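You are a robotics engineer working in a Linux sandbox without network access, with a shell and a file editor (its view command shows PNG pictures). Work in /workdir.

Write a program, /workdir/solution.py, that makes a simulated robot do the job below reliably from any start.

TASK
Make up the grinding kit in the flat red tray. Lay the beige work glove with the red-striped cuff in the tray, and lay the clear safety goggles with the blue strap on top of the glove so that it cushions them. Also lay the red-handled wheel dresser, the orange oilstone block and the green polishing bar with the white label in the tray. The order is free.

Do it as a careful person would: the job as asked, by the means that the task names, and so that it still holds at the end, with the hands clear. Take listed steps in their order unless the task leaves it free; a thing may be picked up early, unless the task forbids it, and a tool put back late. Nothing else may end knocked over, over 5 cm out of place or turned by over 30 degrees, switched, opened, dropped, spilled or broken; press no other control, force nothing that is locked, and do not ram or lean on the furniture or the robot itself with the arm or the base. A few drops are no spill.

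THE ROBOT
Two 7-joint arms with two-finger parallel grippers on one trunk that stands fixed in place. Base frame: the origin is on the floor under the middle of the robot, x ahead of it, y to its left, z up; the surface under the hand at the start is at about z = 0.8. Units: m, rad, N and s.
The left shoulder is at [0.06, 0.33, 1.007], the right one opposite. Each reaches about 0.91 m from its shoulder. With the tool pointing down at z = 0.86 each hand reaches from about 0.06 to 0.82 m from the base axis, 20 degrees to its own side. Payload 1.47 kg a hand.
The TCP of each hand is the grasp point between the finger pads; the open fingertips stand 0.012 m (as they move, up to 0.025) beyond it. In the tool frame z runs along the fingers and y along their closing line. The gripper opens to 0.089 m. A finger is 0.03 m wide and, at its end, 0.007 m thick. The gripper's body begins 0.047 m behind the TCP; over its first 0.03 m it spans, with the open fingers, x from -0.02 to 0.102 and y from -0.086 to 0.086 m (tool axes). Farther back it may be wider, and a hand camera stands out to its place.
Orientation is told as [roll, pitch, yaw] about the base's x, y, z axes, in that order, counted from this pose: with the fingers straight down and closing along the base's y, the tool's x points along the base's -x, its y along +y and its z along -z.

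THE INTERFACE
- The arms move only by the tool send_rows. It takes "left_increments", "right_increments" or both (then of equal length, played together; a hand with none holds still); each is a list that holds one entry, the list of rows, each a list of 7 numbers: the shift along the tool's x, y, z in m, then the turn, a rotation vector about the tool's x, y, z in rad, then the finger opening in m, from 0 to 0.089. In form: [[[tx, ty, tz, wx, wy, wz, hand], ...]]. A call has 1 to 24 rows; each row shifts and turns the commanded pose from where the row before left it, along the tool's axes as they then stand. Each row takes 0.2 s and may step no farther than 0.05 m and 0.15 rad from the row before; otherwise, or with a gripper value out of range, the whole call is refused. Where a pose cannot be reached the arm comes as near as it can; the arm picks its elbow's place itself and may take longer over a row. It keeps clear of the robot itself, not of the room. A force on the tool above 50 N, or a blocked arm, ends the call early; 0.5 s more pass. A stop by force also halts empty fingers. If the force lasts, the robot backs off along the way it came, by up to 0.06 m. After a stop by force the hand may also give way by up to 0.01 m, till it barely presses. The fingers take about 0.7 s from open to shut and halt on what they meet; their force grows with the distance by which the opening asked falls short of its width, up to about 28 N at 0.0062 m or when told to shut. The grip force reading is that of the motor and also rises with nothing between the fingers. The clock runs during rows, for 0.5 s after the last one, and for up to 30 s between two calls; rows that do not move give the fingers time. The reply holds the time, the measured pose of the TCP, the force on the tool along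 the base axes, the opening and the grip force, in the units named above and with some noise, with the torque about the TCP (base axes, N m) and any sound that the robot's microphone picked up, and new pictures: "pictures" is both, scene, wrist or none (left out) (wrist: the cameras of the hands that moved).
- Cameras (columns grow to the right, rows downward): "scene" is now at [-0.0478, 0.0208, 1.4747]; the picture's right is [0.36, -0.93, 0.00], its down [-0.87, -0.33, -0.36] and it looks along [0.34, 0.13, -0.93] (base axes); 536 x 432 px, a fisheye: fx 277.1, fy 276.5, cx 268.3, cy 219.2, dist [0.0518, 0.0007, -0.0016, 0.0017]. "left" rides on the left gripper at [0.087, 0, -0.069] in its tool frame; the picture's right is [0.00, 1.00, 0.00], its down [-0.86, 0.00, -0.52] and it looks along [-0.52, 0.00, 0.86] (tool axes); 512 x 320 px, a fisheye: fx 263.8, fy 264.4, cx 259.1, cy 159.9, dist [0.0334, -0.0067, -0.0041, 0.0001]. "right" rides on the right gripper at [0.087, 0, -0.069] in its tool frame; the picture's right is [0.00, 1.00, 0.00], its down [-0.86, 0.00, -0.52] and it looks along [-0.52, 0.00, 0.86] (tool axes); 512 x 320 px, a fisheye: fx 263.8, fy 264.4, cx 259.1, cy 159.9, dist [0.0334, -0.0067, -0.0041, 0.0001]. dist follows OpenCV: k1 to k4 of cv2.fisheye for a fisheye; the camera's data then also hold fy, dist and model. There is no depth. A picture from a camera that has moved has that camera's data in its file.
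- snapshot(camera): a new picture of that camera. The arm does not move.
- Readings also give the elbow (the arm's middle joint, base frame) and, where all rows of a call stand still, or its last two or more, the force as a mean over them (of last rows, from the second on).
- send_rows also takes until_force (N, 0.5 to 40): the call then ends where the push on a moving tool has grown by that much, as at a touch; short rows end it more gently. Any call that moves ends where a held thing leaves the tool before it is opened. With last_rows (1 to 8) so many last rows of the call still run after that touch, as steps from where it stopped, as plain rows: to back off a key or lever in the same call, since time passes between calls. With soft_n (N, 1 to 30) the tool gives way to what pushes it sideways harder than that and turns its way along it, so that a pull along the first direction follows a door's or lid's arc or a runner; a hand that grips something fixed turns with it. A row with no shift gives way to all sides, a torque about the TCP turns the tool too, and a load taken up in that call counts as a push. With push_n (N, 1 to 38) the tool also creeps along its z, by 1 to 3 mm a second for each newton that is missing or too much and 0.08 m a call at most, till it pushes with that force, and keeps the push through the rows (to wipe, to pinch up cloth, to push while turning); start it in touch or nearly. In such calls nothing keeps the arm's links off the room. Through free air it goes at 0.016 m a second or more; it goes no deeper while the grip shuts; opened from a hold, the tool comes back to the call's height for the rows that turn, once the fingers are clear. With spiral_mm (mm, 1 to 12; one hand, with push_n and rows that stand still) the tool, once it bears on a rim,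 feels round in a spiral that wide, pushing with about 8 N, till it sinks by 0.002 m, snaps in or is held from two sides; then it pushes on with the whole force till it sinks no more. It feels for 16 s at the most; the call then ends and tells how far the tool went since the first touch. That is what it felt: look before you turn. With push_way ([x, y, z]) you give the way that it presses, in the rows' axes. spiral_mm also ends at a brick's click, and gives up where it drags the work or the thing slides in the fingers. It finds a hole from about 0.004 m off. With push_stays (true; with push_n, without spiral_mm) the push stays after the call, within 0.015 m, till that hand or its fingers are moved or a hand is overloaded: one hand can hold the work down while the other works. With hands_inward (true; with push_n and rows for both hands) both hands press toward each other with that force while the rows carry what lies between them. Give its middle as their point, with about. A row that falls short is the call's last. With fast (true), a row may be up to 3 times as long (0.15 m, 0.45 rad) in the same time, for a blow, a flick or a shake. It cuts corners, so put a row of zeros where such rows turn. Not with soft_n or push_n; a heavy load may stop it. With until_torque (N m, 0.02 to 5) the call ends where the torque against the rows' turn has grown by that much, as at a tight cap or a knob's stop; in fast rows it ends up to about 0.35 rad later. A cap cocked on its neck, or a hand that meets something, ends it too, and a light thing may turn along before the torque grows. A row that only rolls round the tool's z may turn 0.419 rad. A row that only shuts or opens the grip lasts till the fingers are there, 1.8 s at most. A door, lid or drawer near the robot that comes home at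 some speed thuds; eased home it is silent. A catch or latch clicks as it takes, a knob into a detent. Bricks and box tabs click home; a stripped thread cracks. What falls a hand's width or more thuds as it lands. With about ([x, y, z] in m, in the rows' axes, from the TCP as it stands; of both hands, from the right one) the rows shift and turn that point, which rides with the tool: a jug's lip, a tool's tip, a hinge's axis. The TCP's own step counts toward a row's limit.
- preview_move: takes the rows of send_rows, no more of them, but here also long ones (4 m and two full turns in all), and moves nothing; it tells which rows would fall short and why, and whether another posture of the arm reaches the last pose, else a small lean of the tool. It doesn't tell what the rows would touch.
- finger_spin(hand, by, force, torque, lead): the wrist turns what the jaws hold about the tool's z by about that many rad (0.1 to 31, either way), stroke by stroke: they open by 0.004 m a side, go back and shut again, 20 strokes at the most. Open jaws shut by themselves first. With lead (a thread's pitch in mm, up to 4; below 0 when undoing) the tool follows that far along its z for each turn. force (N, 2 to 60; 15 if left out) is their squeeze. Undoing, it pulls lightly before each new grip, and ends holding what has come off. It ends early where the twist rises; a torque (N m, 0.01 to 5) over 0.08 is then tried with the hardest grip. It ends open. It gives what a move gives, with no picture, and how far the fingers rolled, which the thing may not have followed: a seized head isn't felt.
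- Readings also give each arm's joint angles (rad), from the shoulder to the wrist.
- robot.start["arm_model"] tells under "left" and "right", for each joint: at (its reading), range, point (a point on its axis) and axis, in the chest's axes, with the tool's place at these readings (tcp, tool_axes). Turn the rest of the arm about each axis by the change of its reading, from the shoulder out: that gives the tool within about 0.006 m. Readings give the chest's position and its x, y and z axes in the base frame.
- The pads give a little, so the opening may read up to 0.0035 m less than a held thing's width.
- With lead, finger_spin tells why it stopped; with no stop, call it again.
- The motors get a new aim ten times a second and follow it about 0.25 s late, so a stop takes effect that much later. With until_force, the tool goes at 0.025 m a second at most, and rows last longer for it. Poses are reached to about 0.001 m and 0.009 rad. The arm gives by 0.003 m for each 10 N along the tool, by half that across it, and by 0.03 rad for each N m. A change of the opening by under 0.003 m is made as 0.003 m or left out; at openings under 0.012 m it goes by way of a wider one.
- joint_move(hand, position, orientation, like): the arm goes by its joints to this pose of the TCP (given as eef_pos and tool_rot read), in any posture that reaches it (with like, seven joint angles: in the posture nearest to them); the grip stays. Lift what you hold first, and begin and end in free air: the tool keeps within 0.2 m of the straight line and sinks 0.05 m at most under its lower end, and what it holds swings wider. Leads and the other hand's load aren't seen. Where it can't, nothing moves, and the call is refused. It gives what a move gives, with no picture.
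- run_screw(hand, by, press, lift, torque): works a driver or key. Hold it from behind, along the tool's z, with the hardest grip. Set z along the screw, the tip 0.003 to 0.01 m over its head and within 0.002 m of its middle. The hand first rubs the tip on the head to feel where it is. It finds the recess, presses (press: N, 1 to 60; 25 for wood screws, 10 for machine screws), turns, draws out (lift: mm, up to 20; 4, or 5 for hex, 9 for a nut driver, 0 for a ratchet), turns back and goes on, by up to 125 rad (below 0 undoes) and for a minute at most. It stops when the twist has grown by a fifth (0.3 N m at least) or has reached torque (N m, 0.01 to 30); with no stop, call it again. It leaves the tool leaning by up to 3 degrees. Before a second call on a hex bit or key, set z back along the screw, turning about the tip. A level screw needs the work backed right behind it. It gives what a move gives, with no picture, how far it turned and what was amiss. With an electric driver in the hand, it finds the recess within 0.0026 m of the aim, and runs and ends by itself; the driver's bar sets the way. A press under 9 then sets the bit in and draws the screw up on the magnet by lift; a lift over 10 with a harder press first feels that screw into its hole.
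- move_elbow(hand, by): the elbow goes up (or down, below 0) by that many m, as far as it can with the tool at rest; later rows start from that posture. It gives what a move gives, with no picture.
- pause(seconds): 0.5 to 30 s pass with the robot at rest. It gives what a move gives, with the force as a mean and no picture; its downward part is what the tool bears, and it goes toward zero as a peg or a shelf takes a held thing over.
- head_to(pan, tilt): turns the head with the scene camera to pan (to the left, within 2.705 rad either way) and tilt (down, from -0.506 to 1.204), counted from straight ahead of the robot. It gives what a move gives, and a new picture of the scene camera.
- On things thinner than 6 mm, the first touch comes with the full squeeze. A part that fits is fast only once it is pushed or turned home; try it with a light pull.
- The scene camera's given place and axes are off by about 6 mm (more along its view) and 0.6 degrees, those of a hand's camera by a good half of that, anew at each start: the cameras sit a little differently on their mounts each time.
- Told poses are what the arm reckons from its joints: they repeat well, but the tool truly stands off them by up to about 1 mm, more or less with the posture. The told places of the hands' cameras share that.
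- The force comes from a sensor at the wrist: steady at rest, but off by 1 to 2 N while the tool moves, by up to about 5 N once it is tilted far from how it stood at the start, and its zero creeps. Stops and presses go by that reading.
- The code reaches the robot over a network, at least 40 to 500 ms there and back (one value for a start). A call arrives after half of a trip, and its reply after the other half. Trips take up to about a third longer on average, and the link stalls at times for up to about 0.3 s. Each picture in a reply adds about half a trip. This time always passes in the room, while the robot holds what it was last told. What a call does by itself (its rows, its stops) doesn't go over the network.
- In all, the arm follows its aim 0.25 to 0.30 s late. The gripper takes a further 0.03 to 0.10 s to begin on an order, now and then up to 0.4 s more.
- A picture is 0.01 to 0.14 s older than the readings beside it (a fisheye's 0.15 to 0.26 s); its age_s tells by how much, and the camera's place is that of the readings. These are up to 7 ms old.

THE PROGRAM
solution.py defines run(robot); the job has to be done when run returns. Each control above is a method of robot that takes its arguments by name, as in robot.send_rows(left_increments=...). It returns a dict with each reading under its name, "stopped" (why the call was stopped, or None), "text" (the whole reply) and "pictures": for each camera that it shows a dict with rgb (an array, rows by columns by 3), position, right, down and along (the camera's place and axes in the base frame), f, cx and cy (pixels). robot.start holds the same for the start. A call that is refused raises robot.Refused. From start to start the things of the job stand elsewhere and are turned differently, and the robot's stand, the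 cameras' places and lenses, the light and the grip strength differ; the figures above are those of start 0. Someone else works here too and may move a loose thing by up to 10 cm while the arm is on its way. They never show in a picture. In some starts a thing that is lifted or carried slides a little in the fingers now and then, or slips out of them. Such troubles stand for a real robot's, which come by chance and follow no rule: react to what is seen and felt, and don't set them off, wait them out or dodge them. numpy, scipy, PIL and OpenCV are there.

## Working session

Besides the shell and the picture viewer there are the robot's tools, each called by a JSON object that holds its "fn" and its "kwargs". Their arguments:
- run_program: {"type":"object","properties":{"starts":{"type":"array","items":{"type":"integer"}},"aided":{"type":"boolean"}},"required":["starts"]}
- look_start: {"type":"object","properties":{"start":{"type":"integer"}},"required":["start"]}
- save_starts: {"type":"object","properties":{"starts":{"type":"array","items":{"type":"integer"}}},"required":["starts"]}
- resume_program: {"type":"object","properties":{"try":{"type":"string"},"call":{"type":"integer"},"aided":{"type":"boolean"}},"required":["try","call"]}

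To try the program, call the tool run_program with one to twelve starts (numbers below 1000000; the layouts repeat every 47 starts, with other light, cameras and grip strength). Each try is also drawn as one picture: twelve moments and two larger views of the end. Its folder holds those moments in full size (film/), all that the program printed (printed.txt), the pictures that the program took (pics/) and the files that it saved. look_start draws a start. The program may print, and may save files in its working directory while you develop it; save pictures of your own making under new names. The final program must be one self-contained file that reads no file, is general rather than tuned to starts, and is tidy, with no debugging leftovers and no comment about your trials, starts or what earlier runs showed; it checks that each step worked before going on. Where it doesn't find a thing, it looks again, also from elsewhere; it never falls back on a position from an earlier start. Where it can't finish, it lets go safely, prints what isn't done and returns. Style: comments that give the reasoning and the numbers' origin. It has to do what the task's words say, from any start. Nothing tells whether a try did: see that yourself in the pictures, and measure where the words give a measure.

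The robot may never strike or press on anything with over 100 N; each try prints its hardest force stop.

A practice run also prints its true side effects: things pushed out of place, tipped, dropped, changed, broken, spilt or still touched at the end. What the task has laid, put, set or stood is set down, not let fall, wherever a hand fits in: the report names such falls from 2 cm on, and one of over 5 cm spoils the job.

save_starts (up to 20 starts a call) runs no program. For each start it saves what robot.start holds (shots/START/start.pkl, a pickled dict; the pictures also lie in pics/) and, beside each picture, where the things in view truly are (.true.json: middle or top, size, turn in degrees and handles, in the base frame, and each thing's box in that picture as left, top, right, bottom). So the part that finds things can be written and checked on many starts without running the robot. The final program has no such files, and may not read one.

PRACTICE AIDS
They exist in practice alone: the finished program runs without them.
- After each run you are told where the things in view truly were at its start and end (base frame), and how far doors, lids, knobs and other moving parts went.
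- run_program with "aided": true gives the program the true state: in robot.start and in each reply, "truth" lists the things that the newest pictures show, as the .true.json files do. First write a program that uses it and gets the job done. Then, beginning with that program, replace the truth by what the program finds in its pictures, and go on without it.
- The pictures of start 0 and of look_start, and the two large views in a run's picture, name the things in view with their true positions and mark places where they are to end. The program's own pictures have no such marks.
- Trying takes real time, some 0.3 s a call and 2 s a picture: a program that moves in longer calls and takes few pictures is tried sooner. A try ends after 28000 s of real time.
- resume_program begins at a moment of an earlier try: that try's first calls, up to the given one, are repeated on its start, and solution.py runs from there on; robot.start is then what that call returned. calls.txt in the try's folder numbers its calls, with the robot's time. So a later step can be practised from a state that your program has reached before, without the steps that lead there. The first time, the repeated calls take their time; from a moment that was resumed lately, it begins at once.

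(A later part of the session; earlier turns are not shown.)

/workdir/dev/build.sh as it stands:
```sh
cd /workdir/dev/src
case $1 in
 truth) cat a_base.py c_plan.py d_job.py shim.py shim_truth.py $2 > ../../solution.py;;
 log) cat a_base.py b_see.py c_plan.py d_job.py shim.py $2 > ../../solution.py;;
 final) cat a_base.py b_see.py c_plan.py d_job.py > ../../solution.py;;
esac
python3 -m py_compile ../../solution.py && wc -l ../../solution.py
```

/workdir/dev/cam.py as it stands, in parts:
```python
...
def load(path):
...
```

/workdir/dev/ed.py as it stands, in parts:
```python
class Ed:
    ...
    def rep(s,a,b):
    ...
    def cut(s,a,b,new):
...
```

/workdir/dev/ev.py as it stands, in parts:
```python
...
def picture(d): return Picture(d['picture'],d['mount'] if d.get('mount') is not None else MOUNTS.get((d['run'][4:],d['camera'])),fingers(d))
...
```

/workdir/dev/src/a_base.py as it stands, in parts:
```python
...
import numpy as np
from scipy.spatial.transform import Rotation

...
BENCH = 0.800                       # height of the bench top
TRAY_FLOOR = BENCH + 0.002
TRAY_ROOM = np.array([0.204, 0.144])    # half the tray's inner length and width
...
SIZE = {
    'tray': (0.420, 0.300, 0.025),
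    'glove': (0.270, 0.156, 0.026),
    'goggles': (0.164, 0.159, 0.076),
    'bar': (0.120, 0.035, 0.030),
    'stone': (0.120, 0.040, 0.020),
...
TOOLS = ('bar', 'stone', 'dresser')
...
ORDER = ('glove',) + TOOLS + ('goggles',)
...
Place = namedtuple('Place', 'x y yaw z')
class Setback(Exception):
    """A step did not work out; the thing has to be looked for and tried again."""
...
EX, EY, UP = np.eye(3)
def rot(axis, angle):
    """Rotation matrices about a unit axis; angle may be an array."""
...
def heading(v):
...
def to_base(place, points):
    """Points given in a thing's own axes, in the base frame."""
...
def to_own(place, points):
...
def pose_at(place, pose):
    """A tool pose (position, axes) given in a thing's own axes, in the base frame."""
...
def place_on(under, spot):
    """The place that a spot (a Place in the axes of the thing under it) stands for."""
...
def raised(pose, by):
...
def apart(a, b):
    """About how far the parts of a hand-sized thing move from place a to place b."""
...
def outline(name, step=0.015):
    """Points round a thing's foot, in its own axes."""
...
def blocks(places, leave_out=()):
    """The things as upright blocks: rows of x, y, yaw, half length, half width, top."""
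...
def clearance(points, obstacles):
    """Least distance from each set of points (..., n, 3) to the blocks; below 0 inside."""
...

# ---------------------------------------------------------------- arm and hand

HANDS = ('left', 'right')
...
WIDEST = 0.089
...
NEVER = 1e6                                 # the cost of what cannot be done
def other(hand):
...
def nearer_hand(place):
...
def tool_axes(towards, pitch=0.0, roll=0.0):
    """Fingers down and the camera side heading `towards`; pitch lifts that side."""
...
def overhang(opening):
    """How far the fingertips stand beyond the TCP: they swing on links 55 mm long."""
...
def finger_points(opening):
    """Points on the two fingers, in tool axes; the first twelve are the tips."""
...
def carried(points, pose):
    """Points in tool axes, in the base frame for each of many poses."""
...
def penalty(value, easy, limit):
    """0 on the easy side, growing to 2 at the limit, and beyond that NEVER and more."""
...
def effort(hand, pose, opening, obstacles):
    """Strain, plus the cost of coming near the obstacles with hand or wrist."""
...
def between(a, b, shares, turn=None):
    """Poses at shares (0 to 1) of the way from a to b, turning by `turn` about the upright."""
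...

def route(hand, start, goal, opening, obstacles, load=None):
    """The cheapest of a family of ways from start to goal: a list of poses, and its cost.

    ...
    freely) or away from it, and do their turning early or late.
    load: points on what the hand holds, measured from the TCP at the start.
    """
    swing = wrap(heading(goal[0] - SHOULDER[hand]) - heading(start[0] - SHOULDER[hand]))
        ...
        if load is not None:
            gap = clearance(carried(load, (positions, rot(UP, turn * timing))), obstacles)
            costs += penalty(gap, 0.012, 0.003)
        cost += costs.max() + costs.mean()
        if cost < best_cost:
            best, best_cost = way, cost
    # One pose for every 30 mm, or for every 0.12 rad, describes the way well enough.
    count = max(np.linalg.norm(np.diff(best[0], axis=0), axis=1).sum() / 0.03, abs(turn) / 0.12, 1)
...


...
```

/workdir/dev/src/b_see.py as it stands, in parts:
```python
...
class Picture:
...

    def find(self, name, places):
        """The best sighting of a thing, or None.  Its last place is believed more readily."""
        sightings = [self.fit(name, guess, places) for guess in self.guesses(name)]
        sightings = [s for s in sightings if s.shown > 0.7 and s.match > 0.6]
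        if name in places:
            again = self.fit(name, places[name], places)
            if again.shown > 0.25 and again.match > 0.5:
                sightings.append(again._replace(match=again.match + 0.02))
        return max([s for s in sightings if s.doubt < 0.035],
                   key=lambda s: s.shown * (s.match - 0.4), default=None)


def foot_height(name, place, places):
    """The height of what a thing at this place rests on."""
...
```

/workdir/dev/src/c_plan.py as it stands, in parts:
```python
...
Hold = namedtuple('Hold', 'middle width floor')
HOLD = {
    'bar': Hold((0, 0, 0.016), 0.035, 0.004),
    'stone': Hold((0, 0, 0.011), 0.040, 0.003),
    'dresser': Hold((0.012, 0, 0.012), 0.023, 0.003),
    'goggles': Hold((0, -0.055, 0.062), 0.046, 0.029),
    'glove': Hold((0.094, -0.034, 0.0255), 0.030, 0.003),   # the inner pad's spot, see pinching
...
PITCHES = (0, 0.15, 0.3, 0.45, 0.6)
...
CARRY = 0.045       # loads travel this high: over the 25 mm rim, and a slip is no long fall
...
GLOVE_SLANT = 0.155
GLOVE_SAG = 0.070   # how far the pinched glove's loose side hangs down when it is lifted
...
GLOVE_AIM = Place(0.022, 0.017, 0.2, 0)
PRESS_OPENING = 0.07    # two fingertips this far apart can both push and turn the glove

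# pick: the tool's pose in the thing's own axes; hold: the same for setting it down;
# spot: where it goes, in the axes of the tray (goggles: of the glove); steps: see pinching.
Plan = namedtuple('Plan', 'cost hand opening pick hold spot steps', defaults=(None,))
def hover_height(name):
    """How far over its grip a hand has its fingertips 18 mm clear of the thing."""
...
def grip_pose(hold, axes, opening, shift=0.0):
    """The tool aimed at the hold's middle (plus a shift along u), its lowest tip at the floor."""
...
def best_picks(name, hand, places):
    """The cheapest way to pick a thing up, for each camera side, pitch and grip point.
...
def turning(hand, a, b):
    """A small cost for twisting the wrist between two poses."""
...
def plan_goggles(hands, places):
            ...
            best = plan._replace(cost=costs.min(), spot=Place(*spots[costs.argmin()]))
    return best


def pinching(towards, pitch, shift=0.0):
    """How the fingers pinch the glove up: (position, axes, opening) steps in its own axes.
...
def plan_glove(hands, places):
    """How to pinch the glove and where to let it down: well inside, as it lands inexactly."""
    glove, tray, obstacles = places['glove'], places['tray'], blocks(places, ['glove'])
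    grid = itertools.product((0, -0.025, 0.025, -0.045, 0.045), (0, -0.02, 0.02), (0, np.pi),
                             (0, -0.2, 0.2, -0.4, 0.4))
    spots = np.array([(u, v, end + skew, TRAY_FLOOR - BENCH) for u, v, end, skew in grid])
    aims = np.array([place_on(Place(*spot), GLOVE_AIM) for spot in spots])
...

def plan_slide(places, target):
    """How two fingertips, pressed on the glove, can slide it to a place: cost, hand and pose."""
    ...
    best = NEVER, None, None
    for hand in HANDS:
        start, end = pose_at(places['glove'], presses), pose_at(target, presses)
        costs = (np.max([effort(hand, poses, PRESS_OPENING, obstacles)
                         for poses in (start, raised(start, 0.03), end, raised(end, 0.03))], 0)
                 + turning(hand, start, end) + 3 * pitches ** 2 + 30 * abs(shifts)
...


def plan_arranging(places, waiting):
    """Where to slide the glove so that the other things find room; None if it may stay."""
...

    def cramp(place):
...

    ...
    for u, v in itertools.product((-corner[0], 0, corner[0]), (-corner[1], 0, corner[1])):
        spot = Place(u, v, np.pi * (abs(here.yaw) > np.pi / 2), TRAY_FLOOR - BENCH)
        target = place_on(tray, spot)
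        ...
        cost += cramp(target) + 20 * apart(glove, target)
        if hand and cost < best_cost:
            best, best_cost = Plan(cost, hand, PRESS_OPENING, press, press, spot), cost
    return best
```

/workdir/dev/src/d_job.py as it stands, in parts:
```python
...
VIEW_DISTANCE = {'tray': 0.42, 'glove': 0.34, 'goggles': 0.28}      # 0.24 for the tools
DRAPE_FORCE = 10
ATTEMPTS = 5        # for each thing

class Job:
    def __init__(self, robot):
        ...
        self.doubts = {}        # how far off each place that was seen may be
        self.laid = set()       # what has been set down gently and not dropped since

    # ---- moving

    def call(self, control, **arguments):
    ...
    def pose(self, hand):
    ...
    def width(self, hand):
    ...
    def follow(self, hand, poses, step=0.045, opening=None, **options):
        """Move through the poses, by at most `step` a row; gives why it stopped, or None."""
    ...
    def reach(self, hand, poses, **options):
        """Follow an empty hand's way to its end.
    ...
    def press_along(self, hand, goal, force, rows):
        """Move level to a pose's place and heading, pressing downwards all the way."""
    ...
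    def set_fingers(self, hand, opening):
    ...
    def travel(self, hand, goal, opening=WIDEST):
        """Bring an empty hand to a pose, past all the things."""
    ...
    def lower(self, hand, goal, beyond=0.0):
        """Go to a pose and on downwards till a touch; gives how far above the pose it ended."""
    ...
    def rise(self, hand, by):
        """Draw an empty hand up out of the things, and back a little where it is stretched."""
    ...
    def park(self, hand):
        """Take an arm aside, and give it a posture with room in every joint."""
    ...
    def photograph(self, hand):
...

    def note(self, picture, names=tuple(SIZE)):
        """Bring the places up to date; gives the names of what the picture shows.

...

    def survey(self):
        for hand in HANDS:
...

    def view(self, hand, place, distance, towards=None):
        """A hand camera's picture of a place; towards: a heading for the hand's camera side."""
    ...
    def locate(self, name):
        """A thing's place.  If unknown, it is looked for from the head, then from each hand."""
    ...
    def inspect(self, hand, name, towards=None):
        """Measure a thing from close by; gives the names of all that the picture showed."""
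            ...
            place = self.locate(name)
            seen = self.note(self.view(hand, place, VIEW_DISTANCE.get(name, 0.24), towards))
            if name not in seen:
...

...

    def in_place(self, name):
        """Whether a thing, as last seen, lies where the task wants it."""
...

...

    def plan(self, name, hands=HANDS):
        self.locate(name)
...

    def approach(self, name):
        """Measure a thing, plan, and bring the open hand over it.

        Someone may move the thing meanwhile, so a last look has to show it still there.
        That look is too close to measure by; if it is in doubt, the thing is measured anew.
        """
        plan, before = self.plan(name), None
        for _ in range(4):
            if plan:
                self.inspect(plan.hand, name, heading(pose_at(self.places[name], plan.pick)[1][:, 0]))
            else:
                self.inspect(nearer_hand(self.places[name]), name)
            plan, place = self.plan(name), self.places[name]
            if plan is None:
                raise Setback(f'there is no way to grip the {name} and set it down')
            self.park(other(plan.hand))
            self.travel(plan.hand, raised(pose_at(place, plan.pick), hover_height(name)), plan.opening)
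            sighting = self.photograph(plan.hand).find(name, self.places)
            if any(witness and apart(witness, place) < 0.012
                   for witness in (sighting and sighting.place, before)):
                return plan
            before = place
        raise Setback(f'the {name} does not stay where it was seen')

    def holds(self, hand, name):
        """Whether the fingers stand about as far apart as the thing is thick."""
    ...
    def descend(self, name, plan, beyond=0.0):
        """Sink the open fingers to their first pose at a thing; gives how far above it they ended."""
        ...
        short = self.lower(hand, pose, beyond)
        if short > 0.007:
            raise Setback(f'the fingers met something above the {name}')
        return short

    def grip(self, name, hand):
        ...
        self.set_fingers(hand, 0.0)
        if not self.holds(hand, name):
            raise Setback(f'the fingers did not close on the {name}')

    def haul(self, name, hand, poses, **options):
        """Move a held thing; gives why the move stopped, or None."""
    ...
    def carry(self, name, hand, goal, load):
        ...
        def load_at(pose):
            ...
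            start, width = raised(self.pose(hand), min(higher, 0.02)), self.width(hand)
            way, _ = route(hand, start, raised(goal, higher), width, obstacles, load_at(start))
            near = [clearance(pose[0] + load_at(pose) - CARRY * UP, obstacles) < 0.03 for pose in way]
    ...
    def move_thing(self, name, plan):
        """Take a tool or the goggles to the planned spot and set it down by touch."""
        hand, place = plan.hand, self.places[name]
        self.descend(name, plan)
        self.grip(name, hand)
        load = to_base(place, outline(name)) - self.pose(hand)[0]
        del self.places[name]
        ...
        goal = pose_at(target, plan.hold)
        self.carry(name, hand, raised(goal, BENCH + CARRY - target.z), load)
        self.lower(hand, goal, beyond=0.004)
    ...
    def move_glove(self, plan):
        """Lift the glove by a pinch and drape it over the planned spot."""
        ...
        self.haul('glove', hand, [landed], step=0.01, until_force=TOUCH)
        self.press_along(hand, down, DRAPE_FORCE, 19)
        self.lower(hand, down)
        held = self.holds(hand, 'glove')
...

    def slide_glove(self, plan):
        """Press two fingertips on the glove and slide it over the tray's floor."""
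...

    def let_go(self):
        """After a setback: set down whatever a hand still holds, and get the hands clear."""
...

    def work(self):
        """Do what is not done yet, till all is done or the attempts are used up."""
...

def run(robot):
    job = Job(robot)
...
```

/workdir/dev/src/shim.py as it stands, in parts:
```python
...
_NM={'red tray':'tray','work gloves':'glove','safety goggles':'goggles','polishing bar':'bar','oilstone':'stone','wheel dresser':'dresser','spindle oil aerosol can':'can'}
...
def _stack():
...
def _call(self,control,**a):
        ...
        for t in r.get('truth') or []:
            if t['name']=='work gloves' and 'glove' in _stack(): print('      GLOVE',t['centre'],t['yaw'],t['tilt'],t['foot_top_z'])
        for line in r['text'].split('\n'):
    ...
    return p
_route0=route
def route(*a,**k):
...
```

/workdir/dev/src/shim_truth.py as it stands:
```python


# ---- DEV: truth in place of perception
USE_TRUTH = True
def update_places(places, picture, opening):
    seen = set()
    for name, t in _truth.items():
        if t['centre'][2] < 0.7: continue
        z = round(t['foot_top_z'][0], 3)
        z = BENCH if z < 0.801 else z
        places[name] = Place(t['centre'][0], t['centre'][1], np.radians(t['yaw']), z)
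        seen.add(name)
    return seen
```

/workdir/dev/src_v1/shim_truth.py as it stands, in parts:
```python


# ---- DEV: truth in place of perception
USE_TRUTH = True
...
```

View /workdir/dev/v/a.png

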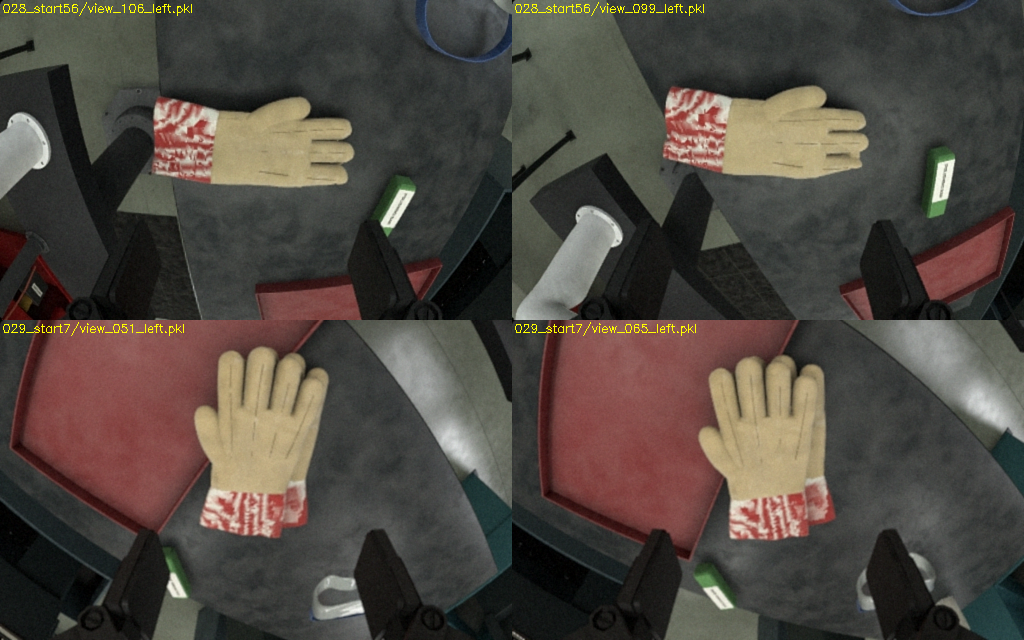

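```bash
cd /workdir/dev; cp -r src src_v2; python3 - <<'E'
from ed import Ed
with Ed('a_base') as e:
    e.rep("from scipy.spatial.transform import Rotation","from scipy.spatial import ConvexHull\nfrom scipy.spatial.transform import Rotation")
    e.rep('''# ---------------------------------------------------------------- arm and hand
''','''def perch(name, place, below):
    """The top of the highest thing that a thing lies across by 6 mm or more, else its foot."""
    inner = outline(name, 0.004) * (1 - 0.012 / np.array(SIZE[name]))
    points = to_base(place._replace(z=BENCH), inner)
    return max([place.z] + [block[-1] for block in blocks(below, [name, 'goggles', 'can'])
                            if clearance(points, [block]) < 0])


def spanned(places):
    """The sides of the area that the things span.  There, at least, the bench is under a thing."""
    points = [to_base(place, outline(name) * (name != 'glove'))     # the glove may overhang
              for name, place in places.items()]
    return ConvexHull(np.vstack(points)[:, :2], qhull_options='QJ').equations


def outside(area, points):
    """How far points lie outside an area; below 0 inside."""
    return (points[..., :2] @ area[:, :2].T + area[:, 2]).max(-1)


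# ---------------------------------------------------------------- arm and hand
''')
    e.rep("def route(hand, start, goal, opening, obstacles, load=None):","def route(hand, start, goal, opening, obstacles, load=None, area=None):")
    e.rep('''    load: points on what the hand holds, measured from the TCP at the start.
''','''    load: points on what the hand holds, measured from the TCP at the start.  As it
    may slip, its middle is kept over the area where the bench is known to be.
''')
    e.rep('''            gap = clearance(carried(load, (positions, rot(UP, turn * timing))), obstacles)
            costs += penalty(gap, 0.012, 0.003)
''','''            points = carried(load, (positions, rot(UP, turn * timing)))
            costs += (penalty(clearance(points, obstacles), 0.012, 0.003)
                      + 100 * np.maximum(outside(area, points.mean(1)), 0))
''')
with Ed('b_see') as e:
    e.rep('''    def find(self, name, places):
        """The best sighting of a thing, or None.  Its last place is believed more readily."""
''','''    def find(self, name, places, least=0.5):
        """The best sighting of a thing, or None.  Its last place is believed more readily.

        least: the match asked for.  A thing that lies flat and in full view gives about 0.9.
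        """
''')
    e.rep("s.shown > 0.7 and s.match > 0.6]","s.shown > 0.7 and s.match > least + 0.1]")
    e.rep("again.shown > 0.25 and again.match > 0.5:","again.shown > 0.25 and again.match > least:")
    e.rep("key=lambda s: s.shown * (s.match - 0.4)","key=lambda s: s.shown * (s.match - least + 0.1)")
with Ed('c_plan') as e:
    e.rep("PRESS_OPENING = 0.07    # two fingertips this far apart can both push and turn the glove\n",
'''# For sliding a thing: the opening, and the u and v at which the fingertips may press.
# Set wide apart they can also turn the glove.
PRESS = {'glove': (0.07, (-0.015, -0.045, 0.015, -0.08, 0.05), (0, -0.035, 0.035)),
         **dict.fromkeys(TOOLS, (0.015, (0, -0.02, 0.02, -0.04, 0.04), (0, -0.008, 0.008)))}
''')
    e.rep("# spot: where it goes, in the axes of the tray (goggles: of the glove); steps: see pinching.",
          "# spot: where it goes, in the axes of the tray (goggles: of the glove; a slide: of the\n# base); steps: see pinching.")
    e.rep('''    glove, tray, obstacles = places['glove'], places['tray'], blocks(places, ['glove'])
''','''    glove, tray, obstacles = places['glove'], places['tray'], blocks(places, ['glove'])
    if glove.z > TRAY_FLOOR + 0.005:    # the pinch needs it flat
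        return None
''')
    e.cut('def plan_slide(','def plan_arranging(','''def plan_slide(name, places, target):
    """How two fingertips, pressed on a thing, can slide it to a place; None if they cannot."""
    (opening, *spots), top, here = PRESS[name], SIZE[name][2], places[name]
    towards, pitches, us, vs = np.array(list(itertools.product(
        np.arange(16) * np.pi / 8, PITCHES, *spots))).T
    middles = np.c_[us, vs, 0 * us]
    positions, axes = grip_pose(Hold((0, 0, top), opening, top), tool_axes(towards, pitches), opening)
    presses, obstacles = (positions + middles, axes), blocks(places, [name])
    # Both fingertips stay on the thing and never pass over another.  One that lies
    # across something is pressed far from that, where it rests on the ground.
    tips = middles[:, None] + [[-0.5], [0.5]] * (opening * axes[:, None, :, 1])
    paths = np.linspace(*(to_base(place._replace(z=BENCH), tips) for place in (here, target)), 20)
    gaps = clearance(paths, obstacles).min(0)
    choice = (NEVER * (abs(tips[..., :2]) > np.array(SIZE[name][:2]) * 0.4 + 0.004).any((1, 2))
              + (4 if here.z > target.z + 0.01 else 0.5) * penalty(gaps, 0.1, 0.004)
              + 3 * pitches ** 2 + 30 * np.hypot(us - us[0], 2 * vs) + 0.5 * np.cos(towards) ** 2)
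    start, end, best = pose_at(here, presses), pose_at(target, presses), None
    for hand in HANDS:
        costs = (np.max([effort(hand, poses, opening, obstacles)
                         for poses in (start, raised(start, 0.03), end, raised(end, 0.03))], 0)
                 + turning(hand, start, end) + choice + 1.5 * (hand == 'right'))  # the left is at hand
        i = costs.argmin()
        if costs[i] < (best.cost if best else NEVER):
            best = Plan(costs[i], hand, opening, (presses[0][i], axes[i]), None, target)
    return best


def plan_freeing(name, places, area):
    """A slide that takes a thing off or away from what keeps the fingers from gripping it."""
    here, others = places[name], blocks(places, [name])
    ways, turns = ((np.arange(0.03, 0.2, 0.03), np.arange(-3, 4) * 0.35) if name == 'glove'
                   else (np.arange(0.015, 0.1, 0.015), (0, -0.4, 0.4)))
    moves = np.array([(way * np.cos(a), way * np.sin(a), turn)
                      for a in np.arange(16) * np.pi / 8 for way in ways for turn in turns])
    stages = [here[:3] + share * moves for share in (0, 0.25, 0.5, 0.75, 1)]
    shapes = np.array([carried(outline(name, 0.005), (stage * [1, 1, 0] + BENCH * UP, rot(UP, stage[:, 2])))
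                       for stage in stages])
    # On its way it is not to meet what it does not touch already.
    untouched = [block for block in others if clearance(shapes[0, 0], [block]) > 0.006]
    costs = (3 * penalty(clearance(shapes[-1], others), 0.04, 0.003)
             + NEVER * (clearance(shapes, untouched).min(0) < 0.002)
             + penalty(outside(area, stages[-1]), -0.04, 0.0)
             + 20 * np.hypot(*moves.T[:2]) + 2 * abs(moves[:, 2]))
    plans = []
    for i in np.argsort(costs)[:40]:
        target = Place(*stages[-1][i], BENCH)
        target = target._replace(z=foot_height(name, target, {'tray': places['tray']}))
        plan = plan_slide(name, places, target) if costs[i] < NEVER and len(plans) < 6 else None
        if plan:
            layout = {**places, name: target}
            grips = [plan_glove(HANDS, layout)] if name == 'glove' else [
                pick for hand in HANDS for pick in best_picks(name, hand, layout)]
            after = min([grip.cost for grip in grips if grip], default=20)
            plans.append(plan._replace(cost=plan.cost + costs[i] + after))
    return min(plans, key=lambda plan: plan.cost, default=None)


''')
    e.cut("        spot = Place(u, v, np.pi * (abs(here.yaw)","    return best\n" if False else "        if hand and cost < best_cost:",'''        target = place_on(tray, Place(u, v, np.pi * (abs(here.yaw) > np.pi / 2), TRAY_FLOOR - BENCH))
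        plan = plan_slide('glove', places, target)
        in_the_way = blocks(places, ['tray', 'glove'])
        if plan and clearance(to_base(target, outline('glove')), in_the_way) > 0:
            cost = plan.cost + cramp(target) + 20 * apart(glove, target)
''')
    e.rep('''        if hand and cost < best_cost:
            best, best_cost = Plan(cost, hand, PRESS_OPENING, press, press, spot), cost
''','''            if cost < best_cost:
                best, best_cost = plan, cost
''')
with Ed('d_job') as e:
    e.rep("DRAPE_FORCE = 10\nATTEMPTS = 5        # for each thing","ATTEMPTS = 8        # for each thing")
    e.rep("        self.press_along(hand, down, DRAPE_FORCE, 19)\n","        # A push of 10 N sinks the hand about as fast as the glove unfolds, and spreads it flat.\n        self.press_along(hand, down, 10, 19)\n")
    e.rep("        self.laid = set()       # what has been set down gently and not dropped since\n",
          "        self.area = None        # where the bench is known to be, see spanned\n        self.laid = set()       # what has been set down gently and not dropped since\n")
    e.cut("    def note(self","    def survey(",'''    def note(self, picture, sought=None):
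        """Bring the places up to date; gives the names of what the picture shows.

        A look from afar does not overrule a closer one, unless the thing has plainly moved.
        sought: what the picture was aimed at.  It is accepted even if it lies askew.
        """
        seen = set()
        for name in SIZE:
            old = self.places.get(name)
            sighting = picture.find(name, self.places, 0.3 if name == sought else 0.5)
            if not sighting:
                continue
            seen.add(name)
            place = sighting.place
            if (sighting.doubt < max(0.008, 1.3 * self.doubts.get(old, 1))
                    or apart(old, place) > 3 * sighting.doubt):
                if name in ORDER:       # the places are kept in the order in which things came to lie
                    below = dict(itertools.takewhile(lambda item: item[0] != name, self.places.items()))
                    place = place._replace(z=perch(name, place, below))
                self.places[name], self.doubts[place] = place, sighting.doubt
        return seen

''')
    e.rep("seen = self.note(self.view(hand, place, VIEW_DISTANCE.get(name, 0.24), towards))",
          "seen = self.note(self.view(hand, place, VIEW_DISTANCE.get(name, 0.24), towards), name)")
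    e.cut("    def in_place(self","    def plan(self",'''    def lies_well(self, name):
        """Whether a thing, as last seen, lies where the task wants it."""
        under = 'glove' if name == 'goggles' else 'tray'
        if not (name in self.places and under in self.places):
            return False
        place = self.places[name]
        if name == 'goggles':       # the frame and the strap's back both stand on the glove
            feet = to_own(self.places['glove'], to_base(place, [(0, -0.045, 0), (0, 0.04, 0)]))
            return self.lies_well('glove') and (abs(feet[:, :2]) < [0.115, 0.062]).all()
        points = to_own(self.places['tray'], to_base(place, outline(name)))
        return place.z < TRAY_FLOOR + 0.005 and (abs(points[:, :2]) < TRAY_ROOM + 0.004).all()

    def waiting(self, but=None):
        """What is still to be laid.  A thing that fell into the tray is laid anew."""
        return [name for name in ORDER
                if name != but and not (name in self.laid and self.lies_well(name))]

''')
    e.cut("    def approach(self","    def holds(self",'''    def approach(self, name):
        """Measure a thing, plan, and bring the open hand over it; None if there is no plan.

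        Someone may move the thing meanwhile, so a last look has to show it still there.
        That look is too close to measure by; if it is in doubt, the thing is measured anew.
        """
        plan, before = self.plan(name), None
        for _ in range(4):
            if plan:
                self.inspect(plan.hand, name, heading(pose_at(self.places[name], plan.pick)[1][:, 0]))
            else:
                self.inspect(nearer_hand(self.places[name]), name)
            plan, place = self.plan(name), self.places[name]
            if plan is None:
                return None
            self.park(other(plan.hand))
            self.travel(plan.hand, raised(pose_at(place, plan.pick), hover_height(name)), plan.opening)
            sighting = self.photograph(plan.hand).find(name, self.places)
            if any(witness and apart(witness, place) < 0.012
                   for witness in (sighting and sighting.place, before)):
                return plan
            before = place
        raise Setback(f'the {name} does not stay where it was seen')

''')
    e.rep('''        if short > 0.007:
            raise Setback(f'the fingers met something above the {name}')
''','''        if short > 0.007:
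            self.fumbled.add(name)
            raise Setback(f'the fingers met something above the {name}')
''')
    e.rep('''        if not self.holds(hand, name):
            raise Setback(f'the fingers did not close on the {name}')
''','''        if not self.holds(hand, name):
            self.fumbled.add(name)
            raise Setback(f'the fingers did not close on the {name}')
''')
    e.rep("not dropped since\n","not dropped since\n        self.fumbled = set()    # what the fingers failed to get hold of where it lies\n")
    e.rep("width, obstacles, load_at(start))","width, obstacles, load_at(start), self.area)")
    e.rep('''        self.descend(name, plan)
        self.grip(name, hand)
''','''        # A thing that lies across another is somewhere between that one's top and the ground:
        # the fingers sink as far as they can, and leave room for their tips' swing.
        spare = place.z - foot_height(name, place, self.places)
        higher = self.descend(name, plan, beyond=spare) + spare
        if higher > 0.003:
            swing = overhang(HOLD[name].width) - overhang(plan.opening) + 0.002
            self.reach(hand, [raised(self.pose(hand), swing)])
        self.grip(name, hand)
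''')
    e.rep("raised(goal, BENCH + CARRY - target.z), load)","raised(goal, BENCH + CARRY + higher - target.z), load)")
    e.cut("    def slide_glove(self","    def let_go(self",'''    def slide(self, name, plan):
        """Press two fingertips on a thing and slide it to the planned place."""
        hand, place = plan.hand, self.places[name]
        start, end = pose_at(place, plan.pick), pose_at(plan.spot, plan.pick)
        self.park(other(hand))
        self.travel(hand, raised(start, 0.045), plan.opening)
        self.lower(hand, start, beyond=place.z - BENCH + 0.005)
        # 6 N is several times a thing's weight, which is enough for the pads to take it along.
        self.press_along(hand, end, 6, int(np.clip(apart(place, plan.spot) / 0.006, 4, 19)))
        self.places[name] = plan.spot
        self.rise(hand, 0.04)

    def free(self, name):
        """Slide a thing to where it can be gripped."""
        self.fumbled.discard(name)
        self.inspect(nearer_hand(self.locate(name)), name)
        self.locate('tray')
        plan = plan_freeing(name, self.places, self.area) if name in PRESS else None
        if plan is None:
            raise Setback(f'there is no way to grip or to slide the {name}')
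        self.laid.discard(name)
        self.slide(name, plan)

    def arrange_glove(self):
        """Slide the glove aside till it lies wholly inside and leaves room for the rest."""
        for _ in range(3):
            plan = plan_arranging(self.places, self.waiting('glove'))
            if plan is None:
                return
            self.slide('glove', plan)
            self.review(plan.hand)

    def review(self, hand):
        """Look into the tray; what was laid there and does not show gets a look of its own."""
        unseen = self.laid - self.inspect(hand, 'tray')
        for name in unseen - ({'glove'} if 'goggles' in self.laid else set()):  # they hide it
            self.inspect(hand, name)

    def put(self, name):
        """One attempt at one thing, ending with a look at how it lies."""
        plan = None if name in self.fumbled & set(PRESS) else self.approach(name)
        if plan is None and not self.lies_well(name):
            return self.free(name)
        if plan and name == 'glove':
            self.move_glove(plan)
        elif plan:
            self.move_thing(name, plan)
        self.laid.add(name)
        self.fumbled.discard(name)
        self.review(plan.hand if plan else nearer_hand(self.places[name]))
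        if name == 'glove':
            self.arrange_glove()

''')
    e.cut("    def work(self","def run(robot)",'''    def attempt(self, step, *arguments):
        try:
            step(*arguments)
        except (Setback, self.robot.Refused) as setback:
            print(f'Setback: {setback}')
            self.let_go()

    def work(self):
        """Do what is not done yet, till a last look with the arms parked finds nothing to do."""
        self.attempt(self.survey)
        for hand in ('right', 'left'):
            self.attempt(self.calibrate, hand)
        if 'tray' not in self.places:
            return
        self.area = spanned(self.places)
        attempts, surveyed = dict.fromkeys(ORDER, ATTEMPTS), False
        while True:
            due = [name for name in self.waiting()
                   if attempts[name] and (name != 'goggles' or self.lies_well('glove'))]
            if due:
                attempts[due[0]] -= 1
                self.attempt(self.put, due[0])
            elif surveyed:
                return
            else:
                self.attempt(self.survey)
            surveyed = not due


''')
    e.rep('''    for hand in HANDS:
        job.park(hand)
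    missing = [name for name in ORDER if not job.in_place(name)]
''','''    missing = [name for name in ORDER if not job.lies_well(name)]
''')
with Ed('shim') as e:
    e.rep("_route0=route","""_free0=plan_freeing
def plan_freeing(name,places,*a):
    t=time.time(); p=_free0(name,places,*a)
    print('    FREE',name,np.array(places[name]),p and (p.hand,round(p.cost,1),np.array(p.spot),p.pick[0]),'(%.1fs)'%(time.time()-t))
    return p
_route0=route""")
    e.rep("if t['name']=='work gloves' and 'glove' in _stack(): print('      GLOVE',","if t['name']=='work gloves' and 'glove' in _stack() and 'carry' not in _stack(): print('      GLOVE',")
E
cat ed.py; cd ..; bash dev/build.sh log
```

```text
class Ed:
    def __init__(s,n): s.p=f'/workdir/dev/src/{n}.py'; s.s=open(s.p).read()
    def rep(s,a,b):
        assert s.s.count(a)==1,(a,s.s.count(a)); s.s=s.s.replace(a,b); return s
    def cut(s,a,b,new):
        i=s.s.index(a); j=s.s.index(b,i); s.s=s.s[:i]+new+s.s[j:]; return s
    def __enter__(s): return s
    def __exit__(s,t,*a):
        if t is None: open(s.p,'w').write(s.s)
1507 ../../solution.py
```

```bash
cd /workdir/dev; cat > x16.py <<'E'

# practice only: let things fall on purpose over the rim or over other things, to test the recovery
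_carry0=Job.carry; _left=dict(glove=NG,bar=NT_,stone=NT_,dresser=NT_,goggles=NT_) if False else {}
def _carry(self,name,hand,goal,load):
    rng=self.__dict__.setdefault('rng',np.random.default_rng(int(abs(np.sum(self.robot.start['pictures']['scene']['rgb'].astype(int))))+SEED))
    n=self.__dict__.setdefault('drops',dict(DROPS))
    if n.get(name,0)>0:
        n[name]-=1
        ob=blocks(self.places,[name]); first=self.pose(hand)
        way,_=route(hand,first,goal,self.width(hand),ob,load,self.area)
        fine=[]
        for a,b in zip([first]+way,way): fine+=list(zip(*between(a,b,np.arange(1,5)/4)))
        at=lambda p:load@rot(UP,heading(p[1][:,0])-heading(first[1][:,0])).T+p[0]
        gaps=np.array([clearance(at(p)*[1,1,0]+BENCH*UP,ob) for p in fine])
        w=np.where(gaps<0.012,1.0,0.03); k=rng.choice(len(fine),p=w/w.sum())
        self.follow(hand,fine[3:k:4]+[fine[k]],step=0.032)
        self.set_fingers(hand,min(WIDEST,self.width(hand)+0.012 if name!='glove' else 0.06)); self.call('pause',seconds=0.5)
        t=[t for t in self.readings.get('truth') or [] if _NM.get(t['name'])==name]
        print('DROP',name,np.round(self.pose(hand)[0],3),t and (t[0]['centre'],t[0]['yaw'],t[0]['tilt'],t[0]['foot_top_z']))
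        self.places[name]=Place(*self.pose(hand)[0][:2],0,BENCH)
        raise Setback(f'the {name} was let fall')
    return _carry0(self,name,hand,goal,load)
Job.carry=_carry
SEED=0; DROPS=dict(glove=2,bar=1,stone=1,dresser=1,goggles=1); ATTEMPTS=10
E
sed -i 's/; _left=dict.*//' x16.py
cat > t16.py <<'E'
import sys,time; sys.path.insert(0,'/workdir')
src=''.join(open('/workdir/dev/src/%s.py'%n).read() for n in ('a_base','b_see','c_plan','d_job')); exec(src)
import pickle
np.set_printoptions(precision=3,suppress=True,linewidth=200)
d=pickle.load(open('/workdir/runs/029_start7/view_054_left.pkl','rb'))
P={k:Place(*v) for k,v in d['places'].items()}
area=spanned(P)
g=P['glove']; P['glove']=g._replace(z=perch('glove',g,P)); print(P['glove'])
t=time.time(); p=plan_freeing('glove',P,area); print(p.hand,p.cost,p.spot,p.pick,time.time()-t)
P['glove']=Place(0.62,-0.06,np.pi,0.802)
for pl in [Place(0.6,0.092,0.07,0.8),Place(0.6,0.07,1.3,0.8),Place(0.6,-0.14,1.3,0.802),Place(0.6,-0.205,0.07,0.802)]:
    P['bar']=pl._replace(z=perch('bar',pl,P)); print(P['bar'],[len(best_picks('bar',h,P)) for h in HANDS])
    t=time.time(); p=plan_freeing('bar',P,area); print(p and (p.hand,p.cost,p.spot,p.pick[0]),time.time()-t)
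E
python3 t16.py
```

```text
Place(x=np.float64(0.5889964096126015), y=np.float64(0.11447434606790481), yaw=np.float64(-2.5115554964340605), z=np.float64(0.8250000000000001))
left 5.3138699747951 Place(x=np.float64(0.5430743977287907), y=np.float64(0.22533988996925922), yaw=np.float64(-2.5115554964340605), z=0.8) (array([-0.045,  0.   ,  0.045]), array([[ 0.383,  0.924,  0.   ],
       [ 0.924, -0.383,  0.   ],
       [ 0.   ,  0.   , -1.   ]])) 3.1714367866516113
Place(x=0.6, y=0.092, yaw=0.07, z=0.8) [8, 8]
('left', np.float64(1.90773414416787), Place(x=np.float64(0.617220754456429), y=np.float64(0.1335745789630079), yaw=np.float64(0.07), z=0.8), array([0.   , 0.009, 0.059])) 1.441089391708374
Place(x=0.6, y=0.07, yaw=1.3, z=np.float64(0.8280000000000001)) [12, 11]
('left', np.float64(6.666261334736154), Place(x=np.float64(0.6), y=np.float64(0.16), yaw=np.float64(1.3), z=0.8), array([0.04 , 0.008, 0.056])) 1.4288737773895264
Place(x=0.6, y=-0.14, yaw=1.3, z=np.float64(0.8280000000000001)) [12, 12]
None 0.01362466812133789
Place(x=0.6, y=-0.205, yaw=0.07, z=0.802) [8, 11]
('left', np.float64(6.816577536729109), Place(x=np.float64(0.5787867965644036), y=np.float64(-0.18378679656440355), yaw=np.float64(0.07), z=0.802), array([0.   , 0.014, 0.06 ])) 1.4390532970428467
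```

```bash
cd /workdir/dev; python3 - <<'E'
from ed import Ed
with Ed('c_plan') as e:
    e.rep('''        costs = (np.maximum(effort(hand, poses, opening, obstacles),
                            effort(hand, raised(poses, hover_height(name)), opening, obstacles))
''','''        swept = np.vstack([finger_points(w)[:12] for w in np.linspace(hold.width, opening, 4)])
        costs = (np.maximum(effort(hand, poses, opening, obstacles),
                            effort(hand, raised(poses, hover_height(name)), opening, obstacles))
                 + NEVER * (clearance(carried(swept, poses), obstacles) < 0.002)
''')
    e.cut("        pick = steps[0][0] + rot(UP, -GLOVE_SLANT)","        # For a far tray the hand",'''        # The fingers come down with the outer one 10 mm clear of the thumb's flank.
        aside = rot(UP, -GLOVE_SLANT) @ (0.026 * EY)
        pick, last = (steps[0][0] + aside, steps[0][1]), pose_at(glove, steps[-1])
        pushing = pose_at(glove, (np.linspace(pick[0], steps[0][0], 3), pick[1]))
        picking = max(effort(hand, pushing, WIDEST, obstacles).max(),
                      effort(hand, raised(pushing, hover_height('glove')), WIDEST, obstacles)[0],
                      effort(hand, last, steps[-1][2], obstacles),
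                      effort(hand, raised(last, GLOVE_SAG + CARRY), 0.03, obstacles))
''')
E
python3 t16.py; cd ..;  bash dev/build.sh log ../x16.py
```

```text
Place(x=np.float64(0.5889964096126015), y=np.float64(0.11447434606790481), yaw=np.float64(-2.5115554964340605), z=np.float64(0.8250000000000001))
left 5.3138699747951 Place(x=np.float64(0.5430743977287907), y=np.float64(0.22533988996925922), yaw=np.float64(-2.5115554964340605), z=0.8) (array([-0.045,  0.   ,  0.045]), array([[ 0.383,  0.924,  0.   ],
       [ 0.924, -0.383,  0.   ],
       [ 0.   ,  0.   , -1.   ]])) 3.292459011077881
Place(x=0.6, y=0.092, yaw=0.07, z=0.8) [4, 3]
('left', np.float64(1.90773414416787), Place(x=np.float64(0.617220754456429), y=np.float64(0.1335745789630079), yaw=np.float64(0.07), z=0.8), array([0.   , 0.009, 0.059])) 1.6602210998535156
Place(x=0.6, y=0.07, yaw=1.3, z=np.float64(0.8280000000000001)) [12, 11]
('left', np.float64(6.666261334736154), Place(x=np.float64(0.6), y=np.float64(0.16), yaw=np.float64(1.3), z=0.8), array([0.04 , 0.008, 0.056])) 1.6483573913574219
Place(x=0.6, y=-0.14, yaw=1.3, z=np.float64(0.8280000000000001)) [12, 12]
None 0.014063835144042969
Place(x=0.6, y=-0.205, yaw=0.07, z=0.802) [3, 3]
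('left', np.float64(6.816577536729109), Place(x=np.float64(0.5787867965644036), y=np.float64(-0.18378679656440355), yaw=np.float64(0.07), z=0.802), array([0.   , 0.014, 0.06 ])) 1.6468956470489502
1535 ../../solution.py
```

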